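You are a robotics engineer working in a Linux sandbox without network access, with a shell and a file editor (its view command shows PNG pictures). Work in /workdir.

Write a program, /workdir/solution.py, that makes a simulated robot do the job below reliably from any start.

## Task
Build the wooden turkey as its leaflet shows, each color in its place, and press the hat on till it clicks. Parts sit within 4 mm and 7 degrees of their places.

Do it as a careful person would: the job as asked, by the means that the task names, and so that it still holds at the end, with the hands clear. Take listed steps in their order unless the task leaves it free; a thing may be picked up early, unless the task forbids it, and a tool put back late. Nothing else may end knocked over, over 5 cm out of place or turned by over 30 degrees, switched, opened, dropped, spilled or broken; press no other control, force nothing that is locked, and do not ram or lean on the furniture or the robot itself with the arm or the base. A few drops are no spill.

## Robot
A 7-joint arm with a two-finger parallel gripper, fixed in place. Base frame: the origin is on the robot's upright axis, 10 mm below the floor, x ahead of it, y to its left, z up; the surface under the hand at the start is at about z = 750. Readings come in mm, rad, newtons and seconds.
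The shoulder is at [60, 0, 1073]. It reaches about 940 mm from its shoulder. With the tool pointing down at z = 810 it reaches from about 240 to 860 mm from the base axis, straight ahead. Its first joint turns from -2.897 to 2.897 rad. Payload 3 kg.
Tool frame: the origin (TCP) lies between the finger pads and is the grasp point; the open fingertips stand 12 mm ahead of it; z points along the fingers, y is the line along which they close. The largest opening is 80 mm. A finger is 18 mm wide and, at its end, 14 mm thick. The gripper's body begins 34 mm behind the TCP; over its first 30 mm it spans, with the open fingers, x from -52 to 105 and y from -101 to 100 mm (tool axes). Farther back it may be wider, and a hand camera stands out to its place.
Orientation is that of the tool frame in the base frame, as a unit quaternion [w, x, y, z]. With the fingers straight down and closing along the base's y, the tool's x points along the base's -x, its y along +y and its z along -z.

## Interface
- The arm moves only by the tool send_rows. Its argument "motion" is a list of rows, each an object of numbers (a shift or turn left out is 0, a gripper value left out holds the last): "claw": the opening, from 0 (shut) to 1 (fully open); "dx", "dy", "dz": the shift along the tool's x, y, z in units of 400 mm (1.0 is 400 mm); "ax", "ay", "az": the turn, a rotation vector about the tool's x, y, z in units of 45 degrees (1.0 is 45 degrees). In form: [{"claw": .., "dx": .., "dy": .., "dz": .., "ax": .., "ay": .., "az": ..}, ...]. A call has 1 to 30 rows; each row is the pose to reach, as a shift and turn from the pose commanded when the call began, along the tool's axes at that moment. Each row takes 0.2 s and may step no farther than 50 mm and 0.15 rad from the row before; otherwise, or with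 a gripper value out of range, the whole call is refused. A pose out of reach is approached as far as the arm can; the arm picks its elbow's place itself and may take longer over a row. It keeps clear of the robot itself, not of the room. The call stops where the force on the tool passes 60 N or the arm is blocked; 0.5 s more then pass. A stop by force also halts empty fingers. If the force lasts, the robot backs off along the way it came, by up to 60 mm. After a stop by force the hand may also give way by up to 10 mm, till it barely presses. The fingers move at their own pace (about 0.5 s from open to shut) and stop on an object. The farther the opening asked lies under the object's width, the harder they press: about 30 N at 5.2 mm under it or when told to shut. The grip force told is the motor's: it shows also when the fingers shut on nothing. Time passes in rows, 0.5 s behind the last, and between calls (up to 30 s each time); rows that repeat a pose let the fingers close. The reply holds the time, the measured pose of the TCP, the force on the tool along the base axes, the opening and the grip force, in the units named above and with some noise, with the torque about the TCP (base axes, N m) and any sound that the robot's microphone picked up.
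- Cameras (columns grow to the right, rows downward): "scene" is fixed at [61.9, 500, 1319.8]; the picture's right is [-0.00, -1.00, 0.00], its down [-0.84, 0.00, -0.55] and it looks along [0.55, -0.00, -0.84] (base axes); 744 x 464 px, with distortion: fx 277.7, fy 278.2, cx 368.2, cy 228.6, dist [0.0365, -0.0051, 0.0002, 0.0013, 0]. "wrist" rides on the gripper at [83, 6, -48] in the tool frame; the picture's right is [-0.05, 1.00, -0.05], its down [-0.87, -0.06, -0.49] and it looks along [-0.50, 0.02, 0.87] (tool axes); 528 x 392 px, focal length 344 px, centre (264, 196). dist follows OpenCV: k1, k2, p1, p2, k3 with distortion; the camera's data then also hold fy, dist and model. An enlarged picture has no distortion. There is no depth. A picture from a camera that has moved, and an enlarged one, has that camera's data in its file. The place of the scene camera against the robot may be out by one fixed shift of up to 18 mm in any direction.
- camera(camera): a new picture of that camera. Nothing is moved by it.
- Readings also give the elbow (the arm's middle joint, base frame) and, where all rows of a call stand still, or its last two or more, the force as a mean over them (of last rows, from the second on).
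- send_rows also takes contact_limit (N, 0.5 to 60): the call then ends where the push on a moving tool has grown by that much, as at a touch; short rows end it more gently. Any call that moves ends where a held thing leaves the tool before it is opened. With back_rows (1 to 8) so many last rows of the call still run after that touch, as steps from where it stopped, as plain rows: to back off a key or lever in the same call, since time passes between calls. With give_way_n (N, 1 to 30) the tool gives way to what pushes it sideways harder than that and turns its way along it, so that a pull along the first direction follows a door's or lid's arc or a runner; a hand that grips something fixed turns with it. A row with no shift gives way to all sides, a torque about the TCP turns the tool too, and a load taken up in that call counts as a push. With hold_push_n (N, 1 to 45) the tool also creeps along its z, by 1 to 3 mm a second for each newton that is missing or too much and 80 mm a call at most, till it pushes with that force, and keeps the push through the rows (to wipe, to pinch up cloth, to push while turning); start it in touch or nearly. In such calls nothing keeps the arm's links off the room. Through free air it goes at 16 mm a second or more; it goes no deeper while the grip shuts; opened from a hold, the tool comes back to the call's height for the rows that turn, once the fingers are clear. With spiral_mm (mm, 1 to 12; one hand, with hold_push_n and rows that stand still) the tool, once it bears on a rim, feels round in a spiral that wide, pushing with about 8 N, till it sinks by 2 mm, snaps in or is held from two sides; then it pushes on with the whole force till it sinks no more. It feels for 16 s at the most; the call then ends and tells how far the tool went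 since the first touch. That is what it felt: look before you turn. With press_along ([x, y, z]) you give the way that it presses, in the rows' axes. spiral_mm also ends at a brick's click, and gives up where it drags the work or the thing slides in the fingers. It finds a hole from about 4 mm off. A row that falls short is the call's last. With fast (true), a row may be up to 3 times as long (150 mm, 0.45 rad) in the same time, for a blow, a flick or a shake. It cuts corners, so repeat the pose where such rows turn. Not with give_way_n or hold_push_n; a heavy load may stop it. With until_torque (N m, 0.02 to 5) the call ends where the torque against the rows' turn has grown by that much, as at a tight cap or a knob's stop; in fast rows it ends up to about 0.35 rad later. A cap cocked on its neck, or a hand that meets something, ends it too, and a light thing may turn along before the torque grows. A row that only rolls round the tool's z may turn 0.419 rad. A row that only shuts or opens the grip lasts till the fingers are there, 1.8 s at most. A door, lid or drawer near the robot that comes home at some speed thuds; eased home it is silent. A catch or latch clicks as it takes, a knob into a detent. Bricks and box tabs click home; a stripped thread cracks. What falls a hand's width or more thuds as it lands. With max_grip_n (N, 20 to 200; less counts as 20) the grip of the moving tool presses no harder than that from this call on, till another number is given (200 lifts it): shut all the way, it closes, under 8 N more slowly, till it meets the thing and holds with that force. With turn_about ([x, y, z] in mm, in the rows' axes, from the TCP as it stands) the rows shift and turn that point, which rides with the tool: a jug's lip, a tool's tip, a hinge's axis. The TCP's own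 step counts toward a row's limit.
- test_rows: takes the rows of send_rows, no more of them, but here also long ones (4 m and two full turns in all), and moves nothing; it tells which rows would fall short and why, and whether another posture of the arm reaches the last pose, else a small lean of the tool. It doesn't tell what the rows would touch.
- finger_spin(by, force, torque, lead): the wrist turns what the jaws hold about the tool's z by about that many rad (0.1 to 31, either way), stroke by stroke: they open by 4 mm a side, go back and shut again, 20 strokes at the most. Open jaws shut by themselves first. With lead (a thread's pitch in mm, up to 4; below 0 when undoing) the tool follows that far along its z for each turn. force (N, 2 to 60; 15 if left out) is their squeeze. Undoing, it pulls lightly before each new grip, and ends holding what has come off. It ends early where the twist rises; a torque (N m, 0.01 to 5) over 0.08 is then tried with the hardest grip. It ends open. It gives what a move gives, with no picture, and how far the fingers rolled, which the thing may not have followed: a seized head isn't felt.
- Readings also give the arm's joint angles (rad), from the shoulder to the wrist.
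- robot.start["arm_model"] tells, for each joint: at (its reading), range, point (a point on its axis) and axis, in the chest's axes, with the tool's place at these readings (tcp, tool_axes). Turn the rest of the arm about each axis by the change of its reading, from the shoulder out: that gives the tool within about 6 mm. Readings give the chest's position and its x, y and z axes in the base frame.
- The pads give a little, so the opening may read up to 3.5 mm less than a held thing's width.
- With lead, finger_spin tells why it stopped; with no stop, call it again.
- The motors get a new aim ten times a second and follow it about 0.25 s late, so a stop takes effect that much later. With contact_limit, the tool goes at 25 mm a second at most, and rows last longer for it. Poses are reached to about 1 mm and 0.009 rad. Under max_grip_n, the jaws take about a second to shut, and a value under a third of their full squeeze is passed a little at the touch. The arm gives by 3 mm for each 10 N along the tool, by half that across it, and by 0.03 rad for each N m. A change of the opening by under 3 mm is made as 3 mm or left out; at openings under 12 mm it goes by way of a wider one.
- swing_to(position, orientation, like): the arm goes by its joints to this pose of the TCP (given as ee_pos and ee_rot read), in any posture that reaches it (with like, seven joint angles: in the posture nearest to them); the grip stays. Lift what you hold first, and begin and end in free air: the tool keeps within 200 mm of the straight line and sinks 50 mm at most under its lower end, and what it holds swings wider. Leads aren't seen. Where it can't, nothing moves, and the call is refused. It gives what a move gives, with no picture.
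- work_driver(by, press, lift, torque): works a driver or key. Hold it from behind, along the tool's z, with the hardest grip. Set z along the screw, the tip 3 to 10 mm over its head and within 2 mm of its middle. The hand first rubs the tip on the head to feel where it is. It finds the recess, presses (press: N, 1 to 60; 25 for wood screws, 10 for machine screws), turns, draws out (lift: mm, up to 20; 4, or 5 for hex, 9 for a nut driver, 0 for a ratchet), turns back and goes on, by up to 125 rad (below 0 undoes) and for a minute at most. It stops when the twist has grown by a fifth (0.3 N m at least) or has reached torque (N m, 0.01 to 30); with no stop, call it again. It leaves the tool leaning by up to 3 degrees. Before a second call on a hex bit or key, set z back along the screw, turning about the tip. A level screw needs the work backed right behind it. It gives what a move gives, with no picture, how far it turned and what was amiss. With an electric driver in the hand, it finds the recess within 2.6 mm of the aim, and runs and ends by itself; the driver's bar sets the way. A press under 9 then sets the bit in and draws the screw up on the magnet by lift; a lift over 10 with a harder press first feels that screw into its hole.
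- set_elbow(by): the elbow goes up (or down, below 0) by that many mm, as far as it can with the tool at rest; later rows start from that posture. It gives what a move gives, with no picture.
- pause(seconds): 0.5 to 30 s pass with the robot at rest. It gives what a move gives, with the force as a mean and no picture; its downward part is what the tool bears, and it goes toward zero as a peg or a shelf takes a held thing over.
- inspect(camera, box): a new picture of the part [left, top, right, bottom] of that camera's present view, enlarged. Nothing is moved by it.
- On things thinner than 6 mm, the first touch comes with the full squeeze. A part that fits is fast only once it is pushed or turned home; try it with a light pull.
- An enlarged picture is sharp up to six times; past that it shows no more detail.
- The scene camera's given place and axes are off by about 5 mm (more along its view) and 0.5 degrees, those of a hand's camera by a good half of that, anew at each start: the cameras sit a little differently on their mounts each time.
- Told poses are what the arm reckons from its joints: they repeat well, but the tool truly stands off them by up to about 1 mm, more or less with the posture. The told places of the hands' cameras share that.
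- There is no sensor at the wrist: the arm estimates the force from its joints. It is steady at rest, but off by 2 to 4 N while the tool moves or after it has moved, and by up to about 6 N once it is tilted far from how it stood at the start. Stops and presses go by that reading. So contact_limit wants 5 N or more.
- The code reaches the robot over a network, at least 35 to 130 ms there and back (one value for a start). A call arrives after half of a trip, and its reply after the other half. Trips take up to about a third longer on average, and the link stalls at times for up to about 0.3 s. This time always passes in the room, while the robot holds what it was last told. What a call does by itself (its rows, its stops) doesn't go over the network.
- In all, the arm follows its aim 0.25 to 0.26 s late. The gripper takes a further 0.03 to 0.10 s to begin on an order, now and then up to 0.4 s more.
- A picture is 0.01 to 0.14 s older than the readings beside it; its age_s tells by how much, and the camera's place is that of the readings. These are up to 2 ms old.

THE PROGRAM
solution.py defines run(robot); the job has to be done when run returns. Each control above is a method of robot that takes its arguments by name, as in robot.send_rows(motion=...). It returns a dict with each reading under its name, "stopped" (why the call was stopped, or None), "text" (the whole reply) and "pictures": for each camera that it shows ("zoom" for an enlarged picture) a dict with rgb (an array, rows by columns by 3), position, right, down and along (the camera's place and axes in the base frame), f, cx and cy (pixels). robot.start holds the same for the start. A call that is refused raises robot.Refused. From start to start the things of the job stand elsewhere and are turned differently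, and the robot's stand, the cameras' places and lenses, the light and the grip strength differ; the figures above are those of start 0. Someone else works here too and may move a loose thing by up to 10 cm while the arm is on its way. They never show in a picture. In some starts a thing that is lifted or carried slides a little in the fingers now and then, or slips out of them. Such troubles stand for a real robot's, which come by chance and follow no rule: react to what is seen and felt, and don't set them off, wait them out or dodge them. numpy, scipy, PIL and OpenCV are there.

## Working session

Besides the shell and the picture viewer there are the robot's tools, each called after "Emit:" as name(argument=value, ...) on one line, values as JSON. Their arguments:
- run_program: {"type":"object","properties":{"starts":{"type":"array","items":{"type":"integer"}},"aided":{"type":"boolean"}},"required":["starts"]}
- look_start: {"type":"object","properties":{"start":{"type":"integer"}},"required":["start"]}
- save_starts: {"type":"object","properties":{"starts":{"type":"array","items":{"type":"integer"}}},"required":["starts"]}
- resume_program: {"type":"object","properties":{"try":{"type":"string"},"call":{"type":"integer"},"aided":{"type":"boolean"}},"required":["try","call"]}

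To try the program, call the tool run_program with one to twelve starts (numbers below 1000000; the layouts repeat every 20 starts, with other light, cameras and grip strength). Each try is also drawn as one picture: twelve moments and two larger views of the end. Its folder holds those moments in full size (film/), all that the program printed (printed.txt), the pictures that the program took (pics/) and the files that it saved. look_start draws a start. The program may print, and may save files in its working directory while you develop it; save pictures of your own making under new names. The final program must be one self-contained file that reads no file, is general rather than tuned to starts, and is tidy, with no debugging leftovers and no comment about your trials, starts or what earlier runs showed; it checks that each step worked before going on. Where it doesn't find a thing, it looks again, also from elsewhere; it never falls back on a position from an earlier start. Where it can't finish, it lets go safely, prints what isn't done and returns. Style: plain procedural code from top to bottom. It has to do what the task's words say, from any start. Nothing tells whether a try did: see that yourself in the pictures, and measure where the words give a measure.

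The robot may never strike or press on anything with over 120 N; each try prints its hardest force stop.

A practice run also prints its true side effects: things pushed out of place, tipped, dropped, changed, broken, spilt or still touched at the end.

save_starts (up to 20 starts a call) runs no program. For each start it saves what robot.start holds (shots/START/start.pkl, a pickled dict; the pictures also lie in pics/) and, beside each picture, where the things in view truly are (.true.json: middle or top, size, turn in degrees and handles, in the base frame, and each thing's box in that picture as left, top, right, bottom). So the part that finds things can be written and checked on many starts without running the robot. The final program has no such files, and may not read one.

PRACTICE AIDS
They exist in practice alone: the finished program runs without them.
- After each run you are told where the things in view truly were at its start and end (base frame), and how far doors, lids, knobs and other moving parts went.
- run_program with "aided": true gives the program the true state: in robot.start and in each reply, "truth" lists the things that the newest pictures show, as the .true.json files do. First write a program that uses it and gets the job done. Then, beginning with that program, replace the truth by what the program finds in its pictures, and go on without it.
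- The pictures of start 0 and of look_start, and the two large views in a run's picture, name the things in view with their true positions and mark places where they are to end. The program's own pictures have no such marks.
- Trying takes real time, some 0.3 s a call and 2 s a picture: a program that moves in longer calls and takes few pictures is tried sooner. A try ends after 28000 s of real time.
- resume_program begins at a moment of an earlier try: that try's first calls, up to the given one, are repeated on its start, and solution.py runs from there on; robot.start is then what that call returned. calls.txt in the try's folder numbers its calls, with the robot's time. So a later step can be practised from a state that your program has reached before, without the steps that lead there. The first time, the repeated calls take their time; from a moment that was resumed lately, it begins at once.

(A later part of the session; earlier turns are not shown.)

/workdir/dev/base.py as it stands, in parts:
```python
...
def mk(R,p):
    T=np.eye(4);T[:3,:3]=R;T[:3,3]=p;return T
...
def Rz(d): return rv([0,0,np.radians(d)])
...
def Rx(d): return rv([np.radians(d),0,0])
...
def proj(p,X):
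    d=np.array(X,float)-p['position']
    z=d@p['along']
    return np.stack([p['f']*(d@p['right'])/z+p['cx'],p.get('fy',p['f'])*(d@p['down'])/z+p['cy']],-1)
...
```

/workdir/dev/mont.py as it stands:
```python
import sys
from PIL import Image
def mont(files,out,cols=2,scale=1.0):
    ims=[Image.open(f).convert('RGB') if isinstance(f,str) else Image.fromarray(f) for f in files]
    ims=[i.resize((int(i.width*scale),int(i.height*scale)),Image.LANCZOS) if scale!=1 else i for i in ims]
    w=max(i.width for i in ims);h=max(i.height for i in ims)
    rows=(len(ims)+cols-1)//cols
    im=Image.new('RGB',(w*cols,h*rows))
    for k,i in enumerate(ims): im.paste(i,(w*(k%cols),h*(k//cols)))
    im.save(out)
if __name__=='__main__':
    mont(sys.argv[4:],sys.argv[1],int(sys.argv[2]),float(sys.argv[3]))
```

View /workdir/view/a.png

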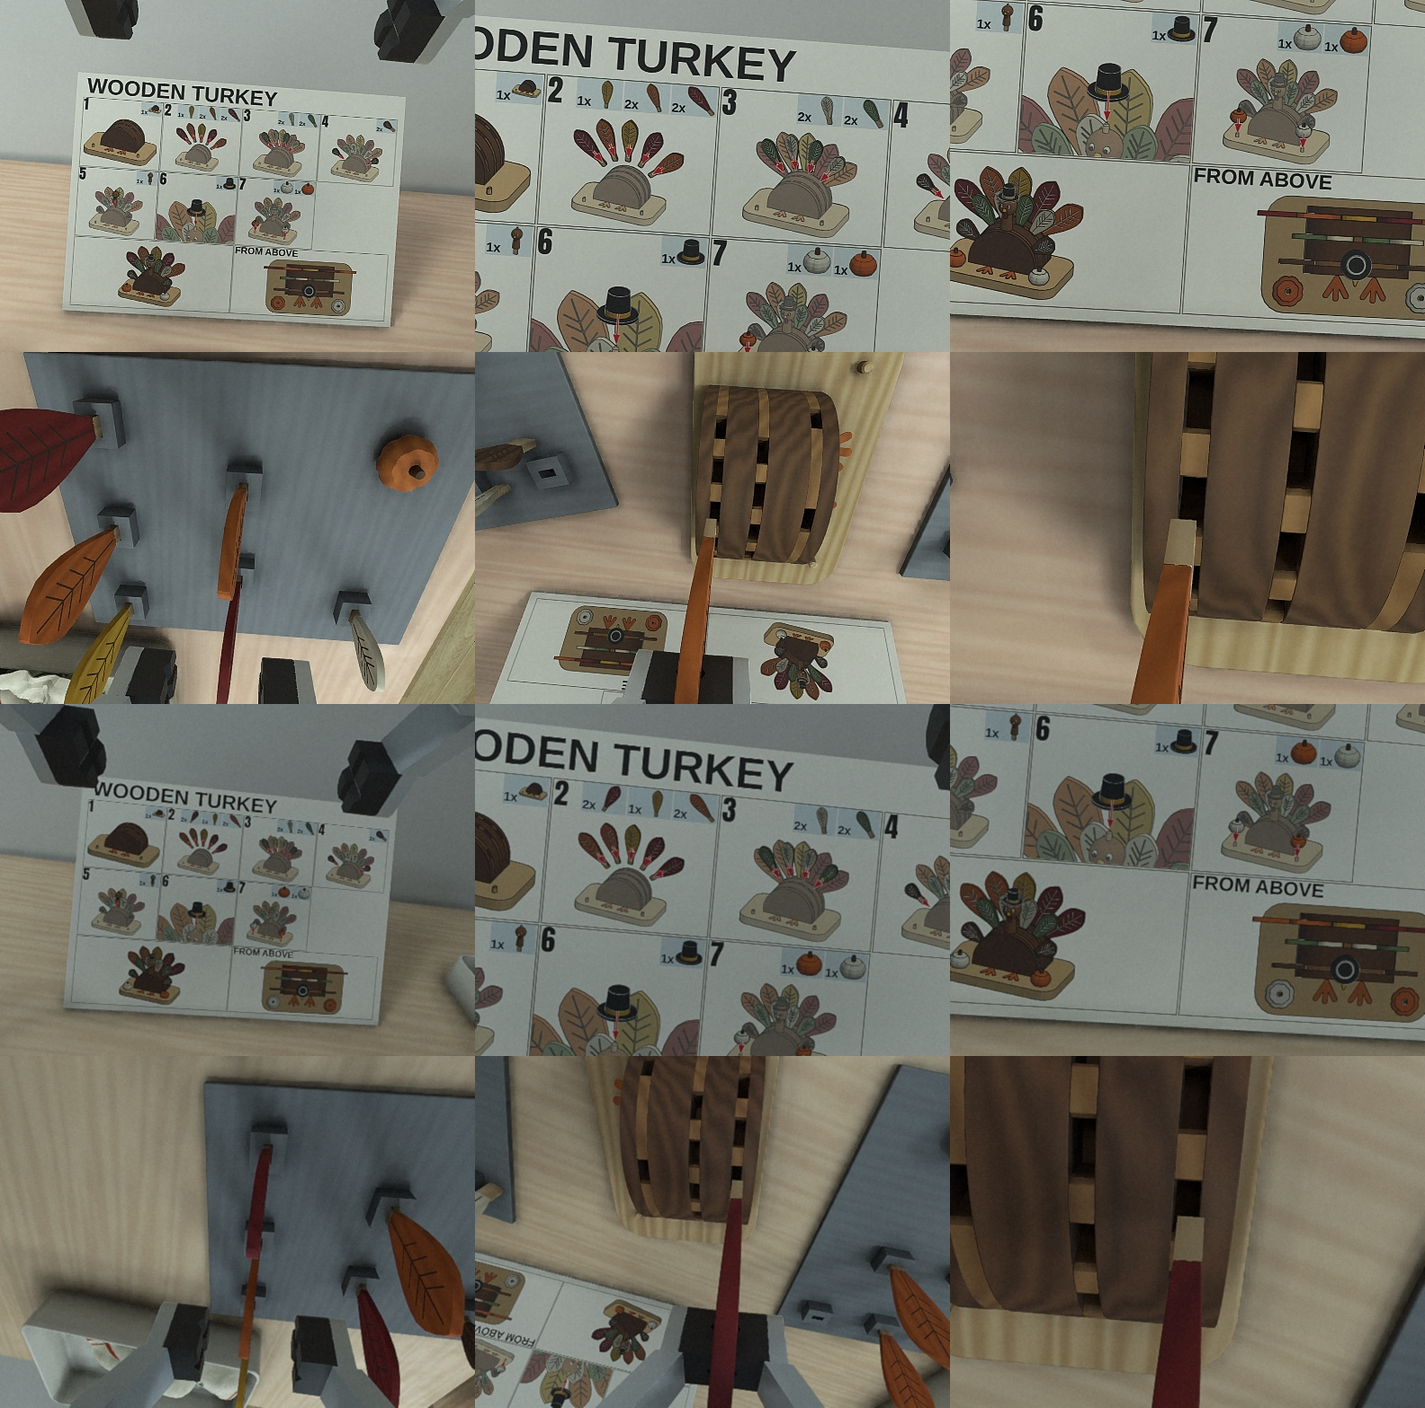

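```bash
cd /workdir
cat > dev/colors.py <<'E'
import sys; sys.path.insert(0,'dev')
from base import *
import cv2
np.set_printoptions(precision=2,suppress=True,linewidth=200)
def feat(c):
    l=np.log(np.asarray(c,float)+8);return np.stack([l[...,0]-l[...,1],l[...,1]-l[...,2],l.mean(-1)],-1)
A={}
for s in range(20,30):
    tr,o,_=pickle.load(open(f'runs/010_start{s}/survey.pkl','rb'))
    pics=[x[2] for x in o[:14]];C={}
    def add(n,X):
        for p in pics:
            u=proj(p,X).astype(int);u=u[(u[:,0]>0)&(u[:,0]<528)&(u[:,1]>0)&(u[:,1]<290)]
            C.setdefault(n,[]).extend(p['rgb'][u[:,1],u[:,0]])
    for t in tr:
        c=np.array(t['centre']);R=Rz(t['yaw']);n=t['name'].replace('large ','').replace('small ','').replace(' feather','').replace('turkey ','')
        if n=='body':
            add(n,c+np.array([[x,8,48] for x in range(-20,20,3)])@R.T);add('stripe',c+np.array([[x,-8,45] for x in (-25,-20,20,25)])@R.T)
            add('plate',c+np.array([[x,-62,-32] for x in range(-80,80,8)])@R.T);add('table',c+np.array([[150*np.cos(a),110*np.sin(a),-50] for a in range(20)])@R.T)
        elif 'pumpkin' in n or n=='hat':
            add(n,c+np.array([[10*np.cos(a),10*np.sin(a),8] for a in range(12)])*(.6 if n=='hat' else 1));add('mat',c+np.array([[45*np.cos(a),45*np.sin(a),-15] for a in range(12)]))
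        elif n=='head': add(n,c+np.random.randn(20,3)*2)
        else: add(n,c+np.array([[x,0,z] for x in(-6,-3,3,6) for z in (5,10,15,20)])@R.T)
    F={k:np.median(feat(v),0) for k,v in C.items()}
    for k in F: A.setdefault(k,[]).append(np.r_[F[k]-(F['mat'] if k!='mat' else 0),1.48*np.median(abs(feat(C[k])-F[k]),0)])
for k,v in A.items():
    v=np.array(v);print(f'{k:15s}',v.mean(0)[:3],'min',v.min(0)[:3],'max',v.max(0)[:3],'within',v.mean(0)[3:])
print(np.array(A['mat'])[:,:3].T);print(np.array(A['table'])[:,:3].T);print(np.array(A['cream'])[:,:3].T)
E
python3 dev/colors.py
cat > dev/leafrect.py <<'E'
import sys; sys.path.insert(0,'dev')
from base import *
from mont import mont
import cv2
from scipy.optimize import least_squares
np.set_printoptions(precision=2,suppress=True,linewidth=200)
ims=[]
for s,X,yaw,z0,sc,cor in ((24,[602,706,873],-31,741,232/240,[(63,310),(391,327),(406,97),(78,72)]),(29,[785,-275,871],-89,738,.98,[(64,1007-704),(378,1025-704),(398,803-704),(91,780-704)])):
    tr,o=pickle.load(open(f'runs/011_start{s}/leaf.pkl','rb'));p=o[0][2]
    u=np.array([528,392])-np.array(cor)/.9
    def T(x): return mk(Rz(x[2])@Rx(-x[3]),[x[0],x[1],z0+2])
    def f(x):
        P=np.array([[-x[4]/2,0,0],[x[4]/2,0,0],[x[4]/2,0,x[5]],[-x[4]/2,0,x[5]]]);return (proj(p,P@T(x)[:3,:3].T+T(x)[:3,3])-u).ravel()
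    r=least_squares(f,[X[0],X[1],yaw,25,400,300]);x=r.x;print(x,x[4:]/sc,r.fun,Rz(yaw).T@(np.array(X)-[x[0],x[1],z0]))
    H=cv2.getPerspectiveTransform(np.float32(u-.5),np.float32([[0,750],[1000,750],[1000,0],[0,0]]))
E
python3 dev/leafrect.py
```

```text
[557.72 626.56 -30.5   29.86 425.33 303.28] [439.99 313.74] [ 0.27 -0.16  0.24  0.2  -0.25  0.05 -0.26 -0.08] [ -2.96  90.9  132.  ]
[ 691.02 -279.86  -88.99   31.56  429.04  309.79] [437.79 316.11] [-2.25  0.1  -1.94 -0.49  2.61 -5.57  1.71  5.58] [ -3.22  94.05 133.  ]Traceback (most recent call last):
  File "/workdir/dev/colors.py", line 24, in <module>
    F={k:np.median(feat(v),0) for k,v in C.items()}
                   ~~~~^^^
  File "/workdir/dev/colors.py", line 6, in feat
    l=np.log(np.asarray(c,float)+8);return np.stack([l[...,0]-l[...,1],l[...,1]-l[...,2],l.mean(-1)],-1)
                                                     ~^^^^^^^
IndexError: index 0 is out of bounds for axis 0 with size 0
```

```bash
cd /workdir && sed -i 's/for k,v in C.items()}/for k,v in C.items() if len(v) or print("unseen",s,k)}/' dev/colors.py && python3 dev/colors.py; cat >> dev/leafrect.py <<'E'
    if s==24:
        def rect(p,xs,zs,k,g):
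            a,b=np.meshgrid(np.arange(xs[0],xs[1],1/k),np.arange(zs[1],zs[0],-1/k))
            q=(proj(p,(np.stack([a,0*a,b],-1)*sc)@T(x)[:3,:3].T+T(x)[:3,3])-.5).astype(np.float32)
            im=np.clip(cv2.remap(p['rgb'],q[...,0],q[...,1],cv2.INTER_CUBIC)*1.5,0,255).astype(np.uint8)
            for i in range(0,im.shape[1],g*k): im[::3,i]=(0,0,255)
            for i in range(0,im.shape[0],g*k): im[i,::3]=(0,0,255)
            return im
        cv2.imwrite('view/a.png',rect(p,(-240,240),(-20,320),3,20)[...,::-1])
E
python3 dev/leafrect.py >/dev/null
```

```text
unseen 20 yellow
body            [ 0.31  0.29 -0.43] min [ 0.28  0.25 -0.64] max [ 0.33  0.36 -0.3 ] within [0.02 0.02 0.08]
stripe          [ 0.33  0.38 -0.26] min [ 0.28  0.32 -0.68] max [ 0.36  0.47 -0.1 ] within [0.02 0.04 0.13]
plate           [0.19 0.31 0.08] min [ 0.16  0.28 -0.11] max [0.23 0.38 0.24] within [0.03 0.03 0.18]
table           [0.16 0.25 0.23] min [0.11 0.14 0.08] max [0.22 0.37 0.47] within [0.02 0.02 0.14]
orange          [ 0.6   0.67 -0.36] min [ 0.55  0.51 -0.49] max [ 0.66  0.92 -0.28] within [0.05 0.11 0.15]
red             [ 0.75  0.13 -0.63] min [ 0.69  0.   -0.75] max [ 0.84  0.23 -0.55] within [0.09 0.03 0.12]
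green           [-0.12  0.34 -0.44] min [-0.15  0.3  -0.61] max [-0.09  0.38 -0.25] within [0.04 0.04 0.21]
cream           [0.08 0.15 0.16] min [ 0.06  0.13 -0.02] max [0.09 0.19 0.28] within [0.02 0.03 0.26]
wing            [ 0.29  0.25 -0.76] min [ 0.25  0.21 -0.87] max [ 0.32  0.32 -0.53] within [0.04 0.04 0.2 ]
head            [ 0.35  0.35 -0.39] min [ 0.28  0.22 -0.57] max [ 0.39  0.45 -0.29] within [0.03 0.04 0.12]
orange pumpkin  [ 0.59  0.63 -0.12] min [ 0.53  0.48 -0.3 ] max [ 0.65  0.71 -0.04] within [0.03 0.08 0.11]
mat             [-0.06 -0.03  4.65] min [-0.26 -0.11  4.48] max [0.03 0.05 4.8 ] within [0.02 0.02 0.16]
white pumpkin   [0.03 0.06 0.44] min [0.02 0.04 0.24] max [0.05 0.07 0.65] within [0.01 0.01 0.13]
hat             [ 0.03  0.02 -0.8 ] min [ 0.01  0.   -0.93] max [ 0.04  0.03 -0.73] within [0.02 0.02 0.12]
yellow          [ 0.25  0.91 -0.11] min [ 0.23  0.74 -0.19] max [ 0.29  1.27 -0.05] within [0.02 0.15 0.13]
[[-0.02  0.01 -0.26 -0.05 -0.09 -0.01  0.03 -0.06 -0.09 -0.1 ]
 [ 0.   -0.09 -0.06 -0.04 -0.02 -0.11  0.05 -0.07  0.05 -0.03]
 [ 4.6   4.67  4.62  4.58  4.8   4.73  4.75  4.61  4.7   4.48]]
[[0.22 0.13 0.21 0.14 0.18 0.15 0.18 0.12 0.11 0.15]
 [0.24 0.32 0.26 0.35 0.17 0.17 0.14 0.34 0.37 0.2 ]
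 [0.4  0.2  0.19 0.08 0.33 0.25 0.17 0.13 0.08 0.47]]
[[ 0.07  0.07  0.09  0.08  0.09  0.07  0.06  0.07  0.07  0.08]
 [ 0.15  0.16  0.19  0.17  0.14  0.14  0.13  0.14  0.15  0.14]
 [ 0.06  0.1   0.26 -0.02  0.19  0.15  0.28  0.17  0.16  0.25]]
```

View /workdir/view/a.png

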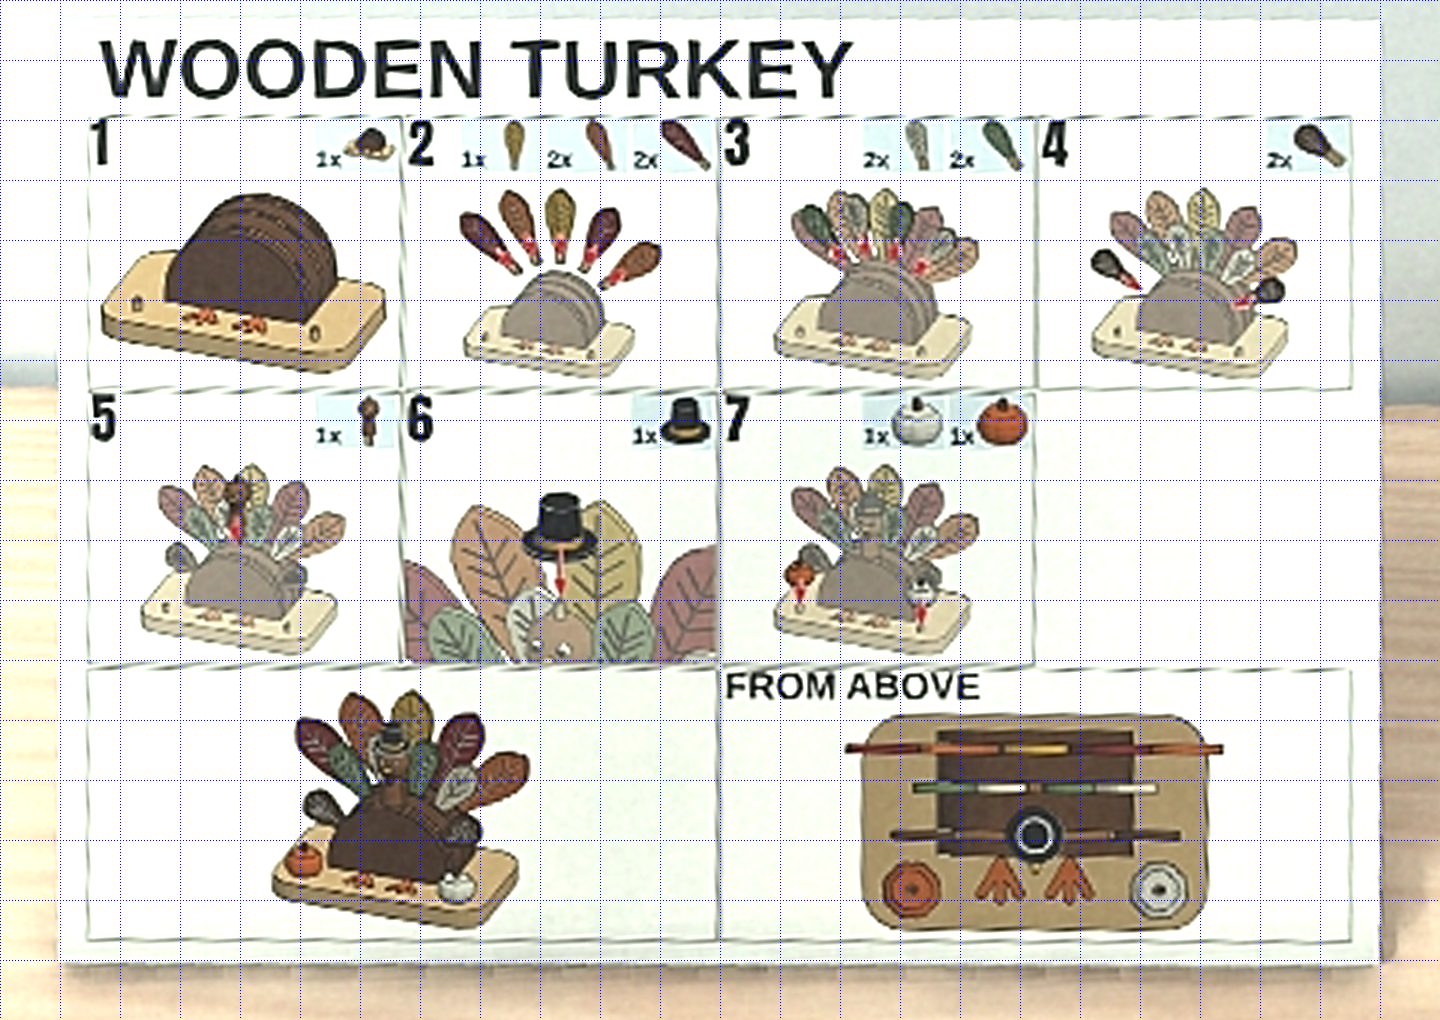

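```bash
cd /workdir
mkdir -p dev/src && cat > dev/build.sh <<'E'
#!/bin/bash
# build.sh [extra dev file appended]
cd /workdir
cat dev/src/*.py > dev/lib.py
cat dev/lib.py $1 > solution.py
E
chmod +x dev/build.sh
cat > dev/src/1_model.py <<'E'
"""Builds the wooden turkey as its leaflet shows.

The kit's parts are known by shape and colour. They are found by fitting their outlines to pictures
of the hand camera, and each grasp is chosen against a model of the hand and of what stands around.
Lengths are in mm and angles in degrees, but for the joints (rad). Poses are 4 x 4 matrices.
"""
import itertools

import cv2
import numpy as np
from scipy.spatial import ConvexHull
from scipy.spatial.transform import Rotation

W = {}  # all that is known about the robot and the table, filled in as the job goes on


# ---------------------------------------------------------------- geometry

def shift(x, y=None, z=None):
    pose = np.eye(4)
    pose[:3, 3] = x if y is None else (x, y, z)
    return pose


def turn(x=0.0, y=0.0, z=0.0):
    pose = np.eye(4)
    pose[:3, :3] = cv2.Rodrigues(np.radians([x, y, z]))[0]
    return pose


def inverse(pose):
    return np.linalg.inv(pose)


def apply(pose, points):
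    return np.asarray(points, float) @ pose[:3, :3].T + pose[:3, 3]


def unit(vectors):
    return vectors / np.maximum(np.linalg.norm(vectors, axis=-1, keepdims=True), 1e-9)


def rotation_vector(pose):
    return Rotation.from_matrix(pose[:3, :3]).as_rotvec()


def heading(vector):
    return np.degrees(np.arctan2(vector[1], vector[0]))


def angle_between(a, b):
    return np.degrees(np.arccos(np.clip(unit(a) @ unit(b), -1, 1)))


def lean(pose):
    return np.degrees(np.arccos(np.clip(pose[2, 2], -1, 1)))


def distance(a, b):
    return np.linalg.norm(a[:3, 3] - b[:3, 3])


# ---------------------------------------------------------------- the kit, at its nominal size

# A tone is log(red / green), log(green / blue) and log brightness, less those of the racks.
TONES = {
    "rack": (0.0, 0.0, 0.0), "white": (0.03, 0.06, 0.42), "black": (0.03, 0.02, -0.95),
    "cream": (0.08, 0.15, 0.16), "pale": (0.21, 0.29, 0.0), "walnut": (0.31, 0.29, -0.45),
    "dark": (0.30, 0.26, -0.75), "brown": (0.37, 0.36, -0.39), "orange": (0.60, 0.66, -0.28),
    "red": (0.75, 0.13, -0.63), "green": (-0.12, 0.34, -0.44), "yellow": (0.25, 0.91, -0.15),
}
RACK_TOP, HOLDER_TOP, PLATE_TOP, TAB = 8.0, 24.0, 18.0, 22.0
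DRUM_RADIUS, DRUM_AXIS = 68.0, 34.0
ROWS = {"large": (52.0, (-48, -24, 0, 24, 48)), "small": (24.9, (-36, -12, 12, 36)),
        "wing": (-8.1, (-58, 58)), "head": (-8.1, (0,))}
PEGS = ((-86.0, -46.0), (86.0, -46.0))
HAT_SEAT = 89.0
BALL, BALL_RADIUS = 72.0, 18.0
BLADES = {  # (half width, height) up the outline
    "large": ((7, 22), (13, 40), (17.8, 60), (21.6, 80), (23, 95), (21, 107.5), (16, 117), (8, 125), (0, 128)),
    "small": ((7, 22), (12.5, 38), (15.5, 51.6), (17, 65.8), (16, 74), (12, 81.6), (6, 86.6), (0, 88.5)),
    "wing": ((7, 22), (12.5, 33), (16.5, 45), (18, 54), (16.5, 60), (11, 65), (0, 68.5)),
}
RACKS = {  # half size and the holders' places
    "large rack": ((125, 150), ()),
    "small rack": ((125, 150), ()),
}
SHEET = turn(x=-30)  # the leaflet's page leans back
TOP_VIEW, TOP_VIEW_SCALE = np.array([105.2, 46.0]), 0.482  # its picture "from above"
KIT = {"large": ("red", "red", "orange", "orange", "yellow"), "small": ("green", "green", "cream", "cream"),
       "wing": ("dark", "dark"), "head": ("brown",), "hat": ("black",), "pumpkin": ("orange", "white")}


def box(xs, ys, zs):
    return np.array(list(itertools.product(xs, ys, zs)), float)


def lathe(profile, sides=28):
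    a = np.linspace(0, 2 * np.pi, sides, endpoint=False)
    return np.vstack([np.c_[r * np.cos(a), r * np.sin(a), np.full(sides, z)] for r, z in profile])


def ball(centre, radius, sides=28):
    a = np.linspace(0, np.pi, sides // 2 + 1)
    return lathe(zip(radius * np.sin(a), radius * np.cos(a)), sides) + centre


def plate_outline():
    a = np.radians(np.linspace(0, 90, 7))
    corner = np.c_[92 + 28 * np.cos(a), 47 + 28 * np.sin(a)]
    return np.vstack([corner, corner[::-1] * (-1, 1), -corner, corner[::-1] * (1, -1)])


def slot_frame(y, angle):
    """Where the end of a tab sits in the body when it is home."""
    return shift(0, y, DRUM_AXIS) @ turn(y=angle) @ shift(0, 0, DRUM_RADIUS - TAB)


def solids(kind):
    """The convex pieces of a thing, as (tone, corners); "own" is the colour of the single part."""
    tab = ("pale", np.vstack([box((-7, 7), (-3, 3), (1.3, TAB)), box((-5.7, 5.7), (-1.7, 1.7), (0,))]))
    if kind in BLADES:
        return [("own", np.vstack([box((-w, w), (-3, 3), (z,)) for w, z in BLADES[kind]])), tab]
    if kind == "head":
        return [("own", ball((0, 0, BALL), BALL_RADIUS)), ("own", lathe(((11.5, TAB), (9.5, 58)))), tab,
                ("pale", lathe(((3, 89), (3, 98), (2, 99)), 12)),
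                ("yellow", apply(shift(0, -16, 70) @ turn(x=90), lathe(((5, 0), (0.5, 11.5)), 12))),
                ("red", ball((0, -14.5, 58), 4.5, 12)),
                ("white", ball((-7, -14.5, 77), 4.2, 12)), ("white", ball((7, -14.5, 77), 4.2, 12))]
    if kind == "hat":
        return [("own", lathe(((20, 0), (20, 3)))), ("own", lathe(((12.3, 8), (10.5, 26)))),
                ("yellow", lathe(((13, 3), (12.7, 8))))]
    if kind == "pumpkin":
        return [("own", lathe(((13, 0), (17.5, 4.5), (19.6, 10), (19.6, 16), (17.5, 21.5), (13.5, 26)))),
                ("dark", lathe(((4, 26), (3, 36)), 12))]
    if kind == "body":
        a = np.radians(np.arange(-90, 91, 6))
        arc = zip(DRUM_RADIUS * np.sin(a), DRUM_AXIS + DRUM_RADIUS * np.cos(a))
        return [("walnut", np.vstack([box((x,), (-21.9, 64.2), (z, PLATE_TOP)) for x, z in arc])),
                (None, np.vstack([box((x,), (y,), (0, PLATE_TOP)) for x, y in plate_outline()]))]
    if kind == "peg":
        return [("pale", lathe(((3.5, 0), (3.5, 10), (2.5, 11)), 16))]
    if kind == "holder":
        return [(None, box((-15, 15), (-13, 13), (0, HOLDER_TOP - RACK_TOP)))]
    if kind == "leaflet":
        return [(None, apply(SHEET, box((-220, 220), (0, 3), (2, 316))))]
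    x, y = RACKS[kind][0]
    return [("rack", box((-x, x), (-y, y), (0, RACK_TOP)))]


def patch_marks(corners, pose, spacing):
    """Marks round a dark patch, whose corners run anticlockwise in the xy plane of a pose."""
    found = []
    corners = np.c_[corners, np.zeros(len(corners))]
    for a, b in zip(corners, np.roll(corners, -1, 0)):
        count = max(1, round(np.linalg.norm(b - a) / spacing))
        inward = pose[:3, :3] @ np.cross((0, 0, 1), unit(b - a))
        found += [(*apply(pose, a + (b - a) * (i + 0.5) / count), *inward, *pose[:3, 2], -9, 9)
                  for i in range(count)]
    return found


def marks(kind):
    """Points on a thing's surface where light meets dark. Each has its place, the way to the dark
    side, the surface's normal, and the range of slopes, toward the dark side, that it is seen from."""
    found = []
    if kind == "holder":
        found += patch_marks(((7.4, 3.4), (-7.4, 3.4), (-7.4, -3.4), (7.4, -3.4)),
                             shift(0, 0, HOLDER_TOP - RACK_TOP), 1.5)
    if kind == "leaflet":
        first_step = ((-185, 220), (-138.3, 212.7), (-127.7, 226.7), (-129, 236.7), (-136.7, 248.3),
                      (-148.3, 255), (-160, 255), (-171.7, 248.3), (-184, 232.7))
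        drum = np.array(((68, 64.2), (-68, 64.2), (-68, -21.9), (68, -21.9)))
        for patch in (first_step, TOP_VIEW + TOP_VIEW_SCALE * plate_outline(), TOP_VIEW + TOP_VIEW_SCALE * drum):
            found += patch_marks(patch, shift(0, 0, 2) @ SHEET @ turn(x=90), 6)
    if kind == "body":
        across = np.array([0.0, 1.0, 0.0])
        for y, angles in (ROWS["large"], ROWS["small"], (ROWS["head"][0], (-58, 0, 58))):
            ends = (-86, *angles, 86)
            for a, b in zip(ends, ends[1:]):
                for angle, side in itertools.product(np.linspace(a + 9.5, b - 9.5, (b - a) // 7), (-1, 1)):
                    frame = slot_frame(y, angle)
                    found.append((*apply(frame, (0, 3.35 * side, TAB)), *across * side, *frame[:3, 2], -9, 9))
            for angle, side, off in itertools.product(angles, (-1, 1), (-1.4, 0, 1.4)):
                frame = slot_frame(y, angle)
                ways = (*frame[:3, 0] * -side, *frame[:3, 2])
                found.append((*apply(frame, (8.65 * side, off, TAB - 0.5)), *ways, -9, -0.9))
                found.append((*apply(frame, (7.33 * side, off * 0.6, TAB - 2.8)), *ways, -0.45, 9))
    return np.array(found, float).reshape(-1, 11)


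def skin(corners, spacing):
    """Points all over the hull of some corners."""
    points = [corners]
    for a, b, c in corners[ConvexHull(corners).simplices]:
        n = int(max(np.linalg.norm(a - b), np.linalg.norm(b - c), np.linalg.norm(c - a)) / spacing * 1.5) + 1
        i, j = np.triu_indices(n + 1)
        points.append(a + np.outer(j, b - a) / n + np.outer(i, c - b) / n)
    points = np.vstack(points)
    return points[np.unique(np.round(points / spacing), axis=0, return_index=True)[1]]


def shape(kind):
    """A kind of thing at the size that the kit has here."""
    if kind not in W["shapes"]:
        pieces = []
        for tone, corners in solids(kind):
            hull = ConvexHull(corners * W["scale"])
            faces = np.unique(np.round(hull.equations, 4), axis=0)
            pieces.append((tone, hull.points[hull.vertices], faces[::len(faces) // 130 + 1]))
        spots = marks(kind)
        spots[:, :3] *= W["scale"]
        corners = np.vstack([piece[1] for piece in pieces])
        middle = (corners.min(0) + corners.max(0)) / 2
        radius = np.linalg.norm(corners - middle, axis=1).max()
        cloud = np.vstack([skin(piece[1], max(4.0, radius / 20)) for piece in pieces])
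        W["shapes"][kind] = {"pieces": pieces, "marks": spots, "corners": corners, "middle": middle,
                             "radius": radius, "cloud": cloud}
    return W["shapes"][kind]


def sized(pose):
    """A nominal pose within a thing, at the kit's size."""
    return shift(pose[:3, 3] * (W["scale"] - 1)) @ pose


def new_thing(kind, pose=None, colour=None):
    return {"kind": kind, "pose": pose, "colour": colour}


def middle_of(thing):
    return apply(thing["pose"], shape(thing["kind"])["middle"])


E
cat > dev/src/2_fit.py <<'E'
# ---------------------------------------------------------------- fitting things to pictures

FINGER = np.vstack([box((-9.5, 9.5), (-0.3, 15), (12.5,)), box((-11, 11), (-0.3, 27), (-40, -24))])
FINGER_FACES = np.unique(np.round(ConvexHull(FINGER).equations, 4), axis=0)


def picture_from(raw, tool, opening):
    told = shift(raw["position"])
    told[:3, :3] = Rotation.from_matrix(np.array([raw["right"], raw["down"], raw["along"]]).T).as_matrix()
    return {"rgb": np.asarray(raw["rgb"]).astype(np.uint8), "told": told, "f": raw["f"],
            "centre": np.array([raw["cx"] - 0.5, raw["cy"] - 0.5]), "maps": {},
            "fingers": [tool @ turn(z=side) @ shift(0, opening / 2, 0) for side in (0, 180)]}


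def eye(picture):
    return picture["told"] @ W["mount"]


def project(picture, points, camera=None):
    camera = eye(picture) if camera is None else camera
    local = (points - camera[:3, 3]) @ camera[:3, :3]
    return local[..., :2] / np.maximum(local[..., 2:], 5.0) * picture["f"] + picture["centre"]


def on_plane(picture, pixels, z):
    camera = eye(picture)
    flat = (pixels - picture["centre"]) / picture["f"]
    rays = flat @ camera[:3, :2].T + camera[:3, 2]
    return camera[:3, 3] + rays * (z - camera[2, 3]) / np.minimum(rays[..., 2:], -1e-3)


def pixels_per_mm(picture, point):
    return picture["f"] / np.linalg.norm(point - eye(picture)[:3, 3])


def in_frame(picture, pixels, margin=3):
    size = np.array(picture["rgb"].shape[1::-1])
    return np.all((pixels >= margin) & (pixels <= size - 1 - margin), axis=-1)


def sample(image, pixels):
    grid = pixels.reshape(len(pixels), -1, 2).astype(np.float32)
    values = cv2.remap(image, grid, None, cv2.INTER_LINEAR, borderMode=cv2.BORDER_REPLICATE)
    return values.reshape(pixels.shape[:-1] + image.shape[2:])


def tone_of(rgb):
    logs = np.log(np.asarray(rgb, np.float32) + 8)
    return np.stack([logs[..., 0] - logs[..., 1], logs[..., 1] - logs[..., 2], logs.mean(-1)], -1)


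def likeness(tones, name):
    """How well measured tones agree with a named one, from 0 to 1. Shade is allowed for."""
    wanted = np.array(W["table tone"] if name == "table" else TONES[name])
    strength = np.hypot(*wanted[:2])
    along = unit(wanted[:2] + 1e-6)
    off = tones - (W["neutral"] + wanted).astype(np.float32)
    error = ((off[..., 0] * along[0] + off[..., 1] * along[1]) / (0.04 + 0.26 * strength)) ** 2
    error += ((off[..., 0] * along[1] - off[..., 1] * along[0]) / (0.035 + 0.11 * strength)) ** 2
    error += (off[..., 2] / (0.35 if name in ("white", "black") else 0.55)) ** 2
    return np.exp(-error / 2).astype(np.float32)


def tone_map(picture, name):
    """A picture's likeness to a tone; for "mark", its brightness."""
    if name not in picture["maps"]:
        tones = tone_of(cv2.GaussianBlur(picture["rgb"].astype(np.float32), (0, 0), 0.9))
        picture["maps"][name] = tones[..., 2] / 0.4 if name == "mark" else likeness(tones, name)
    return picture["maps"][name]


def blockers(picture, things):
    """The convex pieces that may hide something in a picture: (tone, faces, pose, middle, radius)."""
    found = [(None, FINGER_FACES, pose, apply(pose, (0, 12, -14)), 34) for pose in picture["fingers"]]
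    for thing in things:
        model = shape(thing["kind"])
        found += [(thing["colour"] if tone == "own" else None, faces, thing["pose"], middle_of(thing),
                   model["radius"]) for tone, _, faces in model["pieces"]]
    return found


def crosses(faces, pose, start, ends, beyond):
    """Which sight lines meet a convex piece: before their ends, or anywhere where beyond is set."""
    origin = (start - pose[:3, 3]) @ pose[:3, :3]
    rate = ((ends - start) @ pose[:3, :3]) @ faces[:, :3].T
    where = -(faces[:, :3] @ origin + faces[:, 3] + 0.2) / np.where(np.abs(rate) < 1e-9, 1e-9, rate)
    enters = np.where(rate < 0, where, 0).max(1, initial=0)
    leaves = np.where(rate >= 0, where, np.inf).min(1, initial=np.inf)
    return (enters < leaves) & ((enters < 1) | beyond)


def hidden(picture, points, pieces, tones):
    start = eye(picture)[:3, 3]
    rays = unit(points - start)
    result = np.zeros(len(points), bool)
    for tone, faces, pose, middle, radius in pieces:
        to_middle = middle - start
        near = np.flatnonzero(to_middle @ to_middle - (rays @ to_middle) ** 2 < radius ** 2)
        if len(near):
            result[near] |= crosses(faces, pose, start, points[near], tones[near] == tone)
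    return result


def outline(thing, picture, count, others):
    """Points on the edges of a thing that a picture should show, their outward normals in the
    picture, and the tones on their inner sides."""
    model, pose, start = shape(thing["kind"]), thing["pose"], eye(picture)[:3, 3]
    spacing = max(2.0, 5 * model["radius"] * pixels_per_mm(picture, middle_of(thing)) / count)
    names = [thing["colour"] if piece[0] == "own" else piece[0] for piece in model["pieces"]]
    spots = model["marks"]
    place, dark, normal = apply(pose, spots[:, :3]), spots[:, 3:6] @ pose[:3, :3].T, spots[:, 6:9] @ pose[:3, :3].T
    view = unit(start - place)
    facing, slope = (view * normal).sum(1), (view * dark).sum(1)
    seen = (facing > 0.35) & (slope > spots[:, 9] * facing) & (slope < spots[:, 10] * facing)
    along = unit(project(picture, place + np.cross(normal, dark)) - project(picture, place))
    points, normals, owners = [place[seen]], [(along[:, ::-1] * (-1, 1))[seen]], [np.full(seen.sum(), -1)]
    for index, (tone, corners, _) in enumerate(model["pieces"]):
        if tone is None:
            continue
        corners = apply(pose, corners)
        pixels = project(picture, corners)
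        ring = cv2.convexHull(pixels.astype(np.float32), returnPoints=False)[:, 0]
        after = np.roll(ring, -1)
        sides = pixels[after] - pixels[ring]
        lengths = np.linalg.norm(sides, axis=1)
        ends = np.cumsum(lengths)
        at = np.arange(spacing / 2, ends[-1], spacing)[:4 * count]
        side = np.searchsorted(ends, at)
        share = ((ends[side] - at) / lengths[side])[:, None]
        points.append(corners[ring[side]] * share + corners[after[side]] * (1 - share))
        normals.append(unit(sides[side])[:, ::-1] * (1, -1))
        owners.append(np.full(len(at), index))
    points, normals, owners = np.vstack(points), np.vstack(normals), np.concatenate(owners)
    tones = np.array([str(name) for name in names] + ["mark"])[owners]
    keep = in_frame(picture, project(picture, points)) & ~hidden(picture, points, others, tones)
    for index, (_, _, faces) in enumerate(model["pieces"]):
        rest = np.flatnonzero(keep & (owners != index) & (owners >= 0))
        keep[rest] = ~crosses(faces, pose, start, points[rest], tones[rest] == names[index])
    return points[keep], normals[keep], tones[keep]


def search(thing, pictures, poses, reach=0.0, step=2.5, probe=2.0, others=()):
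    """Tries poses, each shifted level over a grid. Returns (score, pose) for each, the best first."""
    line = np.arange(-round(reach / step), round(reach / step) + 1) * step
    shifts = box(line, line, (0,))
    screens = [blockers(picture, others) for picture in pictures]
    results = []
    for pose in poses:
        total, count = np.zeros(len(shifts)), 0
        for picture, screen in zip(pictures, screens):
            points, normals, tones = outline(dict(thing, pose=pose), picture, 60, screen)
            count += len(points)
            for tone in set(tones):
                chosen = tones == tone
                pixels = project(picture, points[chosen] + shifts[:, None])
                reach_out = normals[chosen] * max(1.5, probe * pixels_per_mm(picture, pose[:3, 3]))
                image = tone_map(picture, tone)
                total += np.clip(sample(image, pixels - reach_out) - sample(image, pixels + reach_out), -1, 1).sum(1)
        results.append((total.max() / (count + 10), shift(shifts[total.argmax()]) @ pose))
    return sorted(results, key=lambda result: -result[0])


def find_edges(picture, points, normals, tones, reach):
    """Looks across each outline point for the likeliest edge. Returns its pixel and a weight."""
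    pixels = project(picture, points)
    half = int(np.clip(reach * pixels_per_mm(picture, points.mean(0)), 2.5, 40) * 2)
    offsets = np.arange(-half - 6, half + 7) / 2
    grid = pixels[:, None] + normals[:, None] * offsets[:, None]
    along = normals[:, None, ::-1] * (1, -1)
    image = cv2.GaussianBlur(picture["rgb"].astype(np.float32), (0, 0), 0.7)
    strip = sum(sample(image, grid + along * k) for k in (-1.5, 0, 1.5)) / 3

    def part(by):
        return strip[:, 6 + by:len(offsets) - 6 + by]

    change = (part(-2) + part(-1) - part(1) - part(2)) / np.sqrt(part(0).mean(2, keepdims=True) + 20)
    grey = change.mean(2)
    strength = np.sqrt(grey ** 2 + 4 * change.var(2))
    inner, outer = tone_of((part(-3) + part(-5)) / 2), tone_of((part(3) + part(5)) / 2)
    belief = np.zeros_like(grey)
    for tone in set(tones):
        rows = tones == tone
        if tone == "mark":
            strength[rows] = np.maximum(grey[rows], 0)
            belief[rows] = np.clip((inner[rows] - outer[rows])[..., 2] / 0.3, 0, 2) ** 0.5
        else:
            belief[rows] = (0.1 + likeness(inner[rows], tone) ** 0.5) * (1.2 - likeness(outer[rows], tone))
    peak = (strength[:, 1:-1] >= strength[:, :-2]) & (strength[:, 1:-1] > strength[:, 2:])
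    merit = (np.sqrt(strength) * belief * np.exp(-2 * (offsets[6:-6] / half) ** 2))[:, 1:-1] * peak
    rows, best = np.arange(len(points)), merit.argmax(1) + 1
    before, top, after = (strength[rows, best + k] for k in (-1, 0, 1))
    fine = np.clip((before - after) / np.minimum(2 * (before - 2 * top + after), -1e-6), -0.5, 0.5)
    weight = np.clip(top / 1.5 - 0.4, 0, 1) * np.clip(belief[rows, best] / 0.4, 0, 1) * (merit.max(1) > 0)
    return pixels + normals * (offsets[best + 6] + fine / 2)[:, None], weight


def match(thing, pictures, reach, others):
    """For each picture: outline points, their normals, the edges found and their weights."""
    matches = []
    for picture in pictures:
        points, normals, tones = outline(thing, picture, 160, blockers(picture, others))
        if len(points) > 3:
            matches.append((picture, points, normals, *find_edges(picture, points, normals, tones, reach)))
    return matches


def misfit(matches, motion, mount):
    """How far the edges lie from the moved outline, in units of what a picture can tell."""
    errors = []
    for picture, points, normals, edges, _ in matches:
        pixels = project(picture, apply(motion, points), picture["told"] @ mount)
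        errors.append(((pixels - edges) * normals).sum(1) / (0.45 + 0.2 * pixels_per_mm(picture, points[0])))
    return np.concatenate(errors)


def solve(errors_of, values, spread, weights, width):
    """Robust least squares for values that are expected to lie within spread of zero."""
    errors = errors_of(values)
    slopes = np.stack([(errors_of(values + 0.01 * e) - errors) / 0.01 for e in np.eye(len(values))], 1)
    prior, step = 1 / np.square(spread, dtype=float), np.zeros(len(values))
    for limit in width * np.array([3, 2, 1.5, 1, 1, 1]):
        trust = weights / (1 + ((errors + slopes @ step) / limit) ** 2) ** 2 / 4
        step = -np.linalg.solve((slopes.T * trust) @ slopes + np.diag(prior),
                                (slopes.T * trust) @ errors + prior * values)
    return values + step


def nudge(values):
    return shift(values[:3]) @ turn(*values[3:6])


def refine(thing, pictures, spread, others=(), frame=None, reaches=(4, 3, 2, 1.2)):
    """Fits a thing's pose to its edges. spread tells how far it may shift along and turn about the
    axes of frame. Returns the pose and the share of the outline that the pictures bear out."""
    frame = shift(middle_of(thing)) if frame is None else frame
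    within = inverse(frame) @ thing["pose"]
    values, share = np.zeros(6), 0.0
    for reach in reaches:
        pose = frame @ nudge(values) @ within
        matches = match(dict(thing, pose=pose), pictures, reach, others)
        if not matches:
            return thing["pose"], 0.0
        weights, back = np.concatenate([m[4] for m in matches]), within @ inverse(pose)

        def errors_of(v):
            return misfit(matches, frame @ nudge(v) @ back, W["mount"])

        values = solve(errors_of, values, spread, weights, 1 + reach)
        share = weights[np.abs(errors_of(values)) < 2].sum() / (len(weights) + 5)
    return frame @ nudge(values) @ within, share


def calibrate(body, pictures):
    """Finds, from views of the body, its pose, the kit's size and how the camera sits on the hand."""
    values, first, mount, scale = np.zeros(11), body["pose"], W["mount"], W["scale"]

    def placed(v):
        return first @ shift(v[6:9]) @ turn(z=v[9])

    def growth(v):
        return np.diag([1 + v[10] / 100] * 3 + [1])

    share = 0.0
    for reach in (3, 3, 2, 1.5, 1):
        matches = []
        for picture in pictures:
            own = body["pose"]
            if reach > 2:
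                own = search(body, [picture], [own @ turn(z=a) for a in (-3, 0, 3)], 14, 1.4, 1.2)[0][1]
                own = refine(dict(body, pose=own), [picture], (9, 9, 9, 1, 1, 3), reaches=(3, 2, 2))[0]
            matches += [(picture, apply(body["pose"] @ inverse(own), points), *rest)
                        for _, points, *rest in match(dict(body, pose=own), [picture], min(reach, 2), ())]
        if not matches:
            return 0.0
        weights, back = np.concatenate([m[4] for m in matches]), inverse(body["pose"] @ growth(values))

        def errors_of(v):
            return misfit(matches, placed(v) @ growth(v) @ back, mount @ nudge(v))

        values = solve(errors_of, values, (3, 3, 3, 0.4, 0.4, 0.4, 20, 20, 20, 5, 4), weights, 15 if reach > 2 else 3)
        share = weights[np.abs(errors_of(values)) < 2.5].sum() / len(weights)
        body["pose"] = placed(values)
        W.update(mount=mount @ nudge(values), scale=scale * growth(values)[0, 0], shapes={})
    return share


E
cat > dev/common.py <<'E'
import sys,pickle,time; sys.path.insert(0,'/workdir/dev')
import lib
from lib import *
from mont import mont
np.set_printoptions(precision=2,suppress=True,linewidth=180)
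def reset():
    W.clear();W.update(shapes={},scale=.96,mount=np.eye(4),neutral=np.array([-.06,-.03,4.65]))
def rough_neutral(pics):
    t=np.vstack([tone_of(cv2.resize(p['rgb'][:290],None,fx=.2,fy=.2,interpolation=cv2.INTER_AREA)).reshape(-1,3) for p in pics])
    s=t[:,0]+t[:,1];lo,hi=np.percentile(s,(2,12));W['neutral']=np.median(t[(s>lo)&(s<hi)],0)
def draw(p,things,k=1,crop=None,others=()):
    im=cv2.resize(p['rgb'],None,fx=k,fy=k,interpolation=cv2.INTER_CUBIC);im=np.clip(im*(120/im.mean()),0,255).astype(np.uint8)
    for t in things:
        if t['pose'] is None: continue
        X,n,tn=outline(t,p,120,blockers(p,others))
        for q in project(p,X): cv2.circle(im,tuple(np.int32(((q+.5)*k-.5)*16)),14,(0,255,0),-1,shift=4)
    if crop:
        c=project(p,middle_of(things[0]))*k;im=cv2.getRectSubPix(im,(crop,crop),(float(c[0]),float(c[1])))
    return im
def true_pose(t): return shift(t['centre'][0],t['centre'][1],t['foot_top_z'][0])@turn(z=t['yaw'])
E
cat > dev/t_cal.py <<'E'
from common import *
for s in range(20,30):
    tr,o,_=pickle.load(open(f'runs/010_start{s}/survey.pkl','rb'));reset()
    P=[picture_from(x[2],x[1],80) for x in o];rough_neutral(P[:14])
    body=new_thing('body',shift(4,-3,6)@true_pose(tr[0])@turn(z=2));t=time.time()
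    q=calibrate(body,[p for p,x in zip(P,o) if x[0]=='cz'])
    print(s,round(q,2),body['pose'][:3,3]-true_pose(tr[0])[:3,3],round(heading(body['pose'][:,0])-tr[0]['yaw'],2),round(W['scale']*240-tr[0]['size'][0],2),W['mount'][:3,3],np.degrees(rotation_vector(W['mount'])),W['neutral'],round(time.time()-t,1))
    pickle.dump((body,dict(W,shapes={})),open(f'dev/cal_{s}.pkl','wb'))
E
dev/build.sh; python3 dev/t_cal.py
```

```text
20 0.89 [ 0.52 -0.45  0.19] 0.34 -1.0 [0.19 0.42 2.07] [ 0.01  0.5  -0.02] [-0.02 -0.01  4.59] 0.7
21 0.94 [-0.77  1.01 -0.13] 0.09 -0.99 [  0.97  -0.47 -11.29] [-0.18 -0.04 -0.08] [ 0.01 -0.1   4.67] 0.7
22 0.92 [-0.09  0.41  0.71] -0.42 -1.22 [0.4  2.6  4.26] [-0.28  0.28  0.08] [-0.26 -0.06  4.7 ] 0.7
23 0.93 [ 1.01  0.36 -0.12] -0.45 -1.18 [ 0.09 -1.05  0.2 ] [ 0.02 -0.13  0.14] [-0.05 -0.05  4.64] 0.7
24 0.95 [-0.33  0.44 -0.62] -0.05 0.04 [ 0.61 -0.32 -0.64] [ 0.15  0.09 -0.14] [-0.09 -0.02  4.84] 0.7
25 0.95 [-0.7  -0.98 -1.27] -0.29 0.05 [-0.69 -1.32 -1.91] [-0.05 -0.2   0.16] [-0.02 -0.12  4.71] 0.7
26 0.9 [-0.27 -0.19 -1.24] -0.31 0.39 [ 3.72 -0.08 -2.87] [ 0.32  0.26 -0.09] [0.01 0.04 4.7 ] 0.7
27 0.93 [-0.56  0.79  0.2 ] -0.49 -0.05 [ 3.    1.48 -6.64] [-0.25 -0.17  0.18] [-0.07 -0.07  4.65] 0.7
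28 0.88 [-0.06  0.95  0.53] -0.24 -0.49 [ 1.74 -2.92 -2.76] [-0.28 -0.04 -0.11] [-0.09  0.05  4.72] 0.7
29 0.95 [ 0.16 -1.3   0.28] 0.4 -1.11 [ 1.39 -1.84  4.74] [-0.   -0.38 -0.23] [-0.11 -0.04  4.56] 0.7
```

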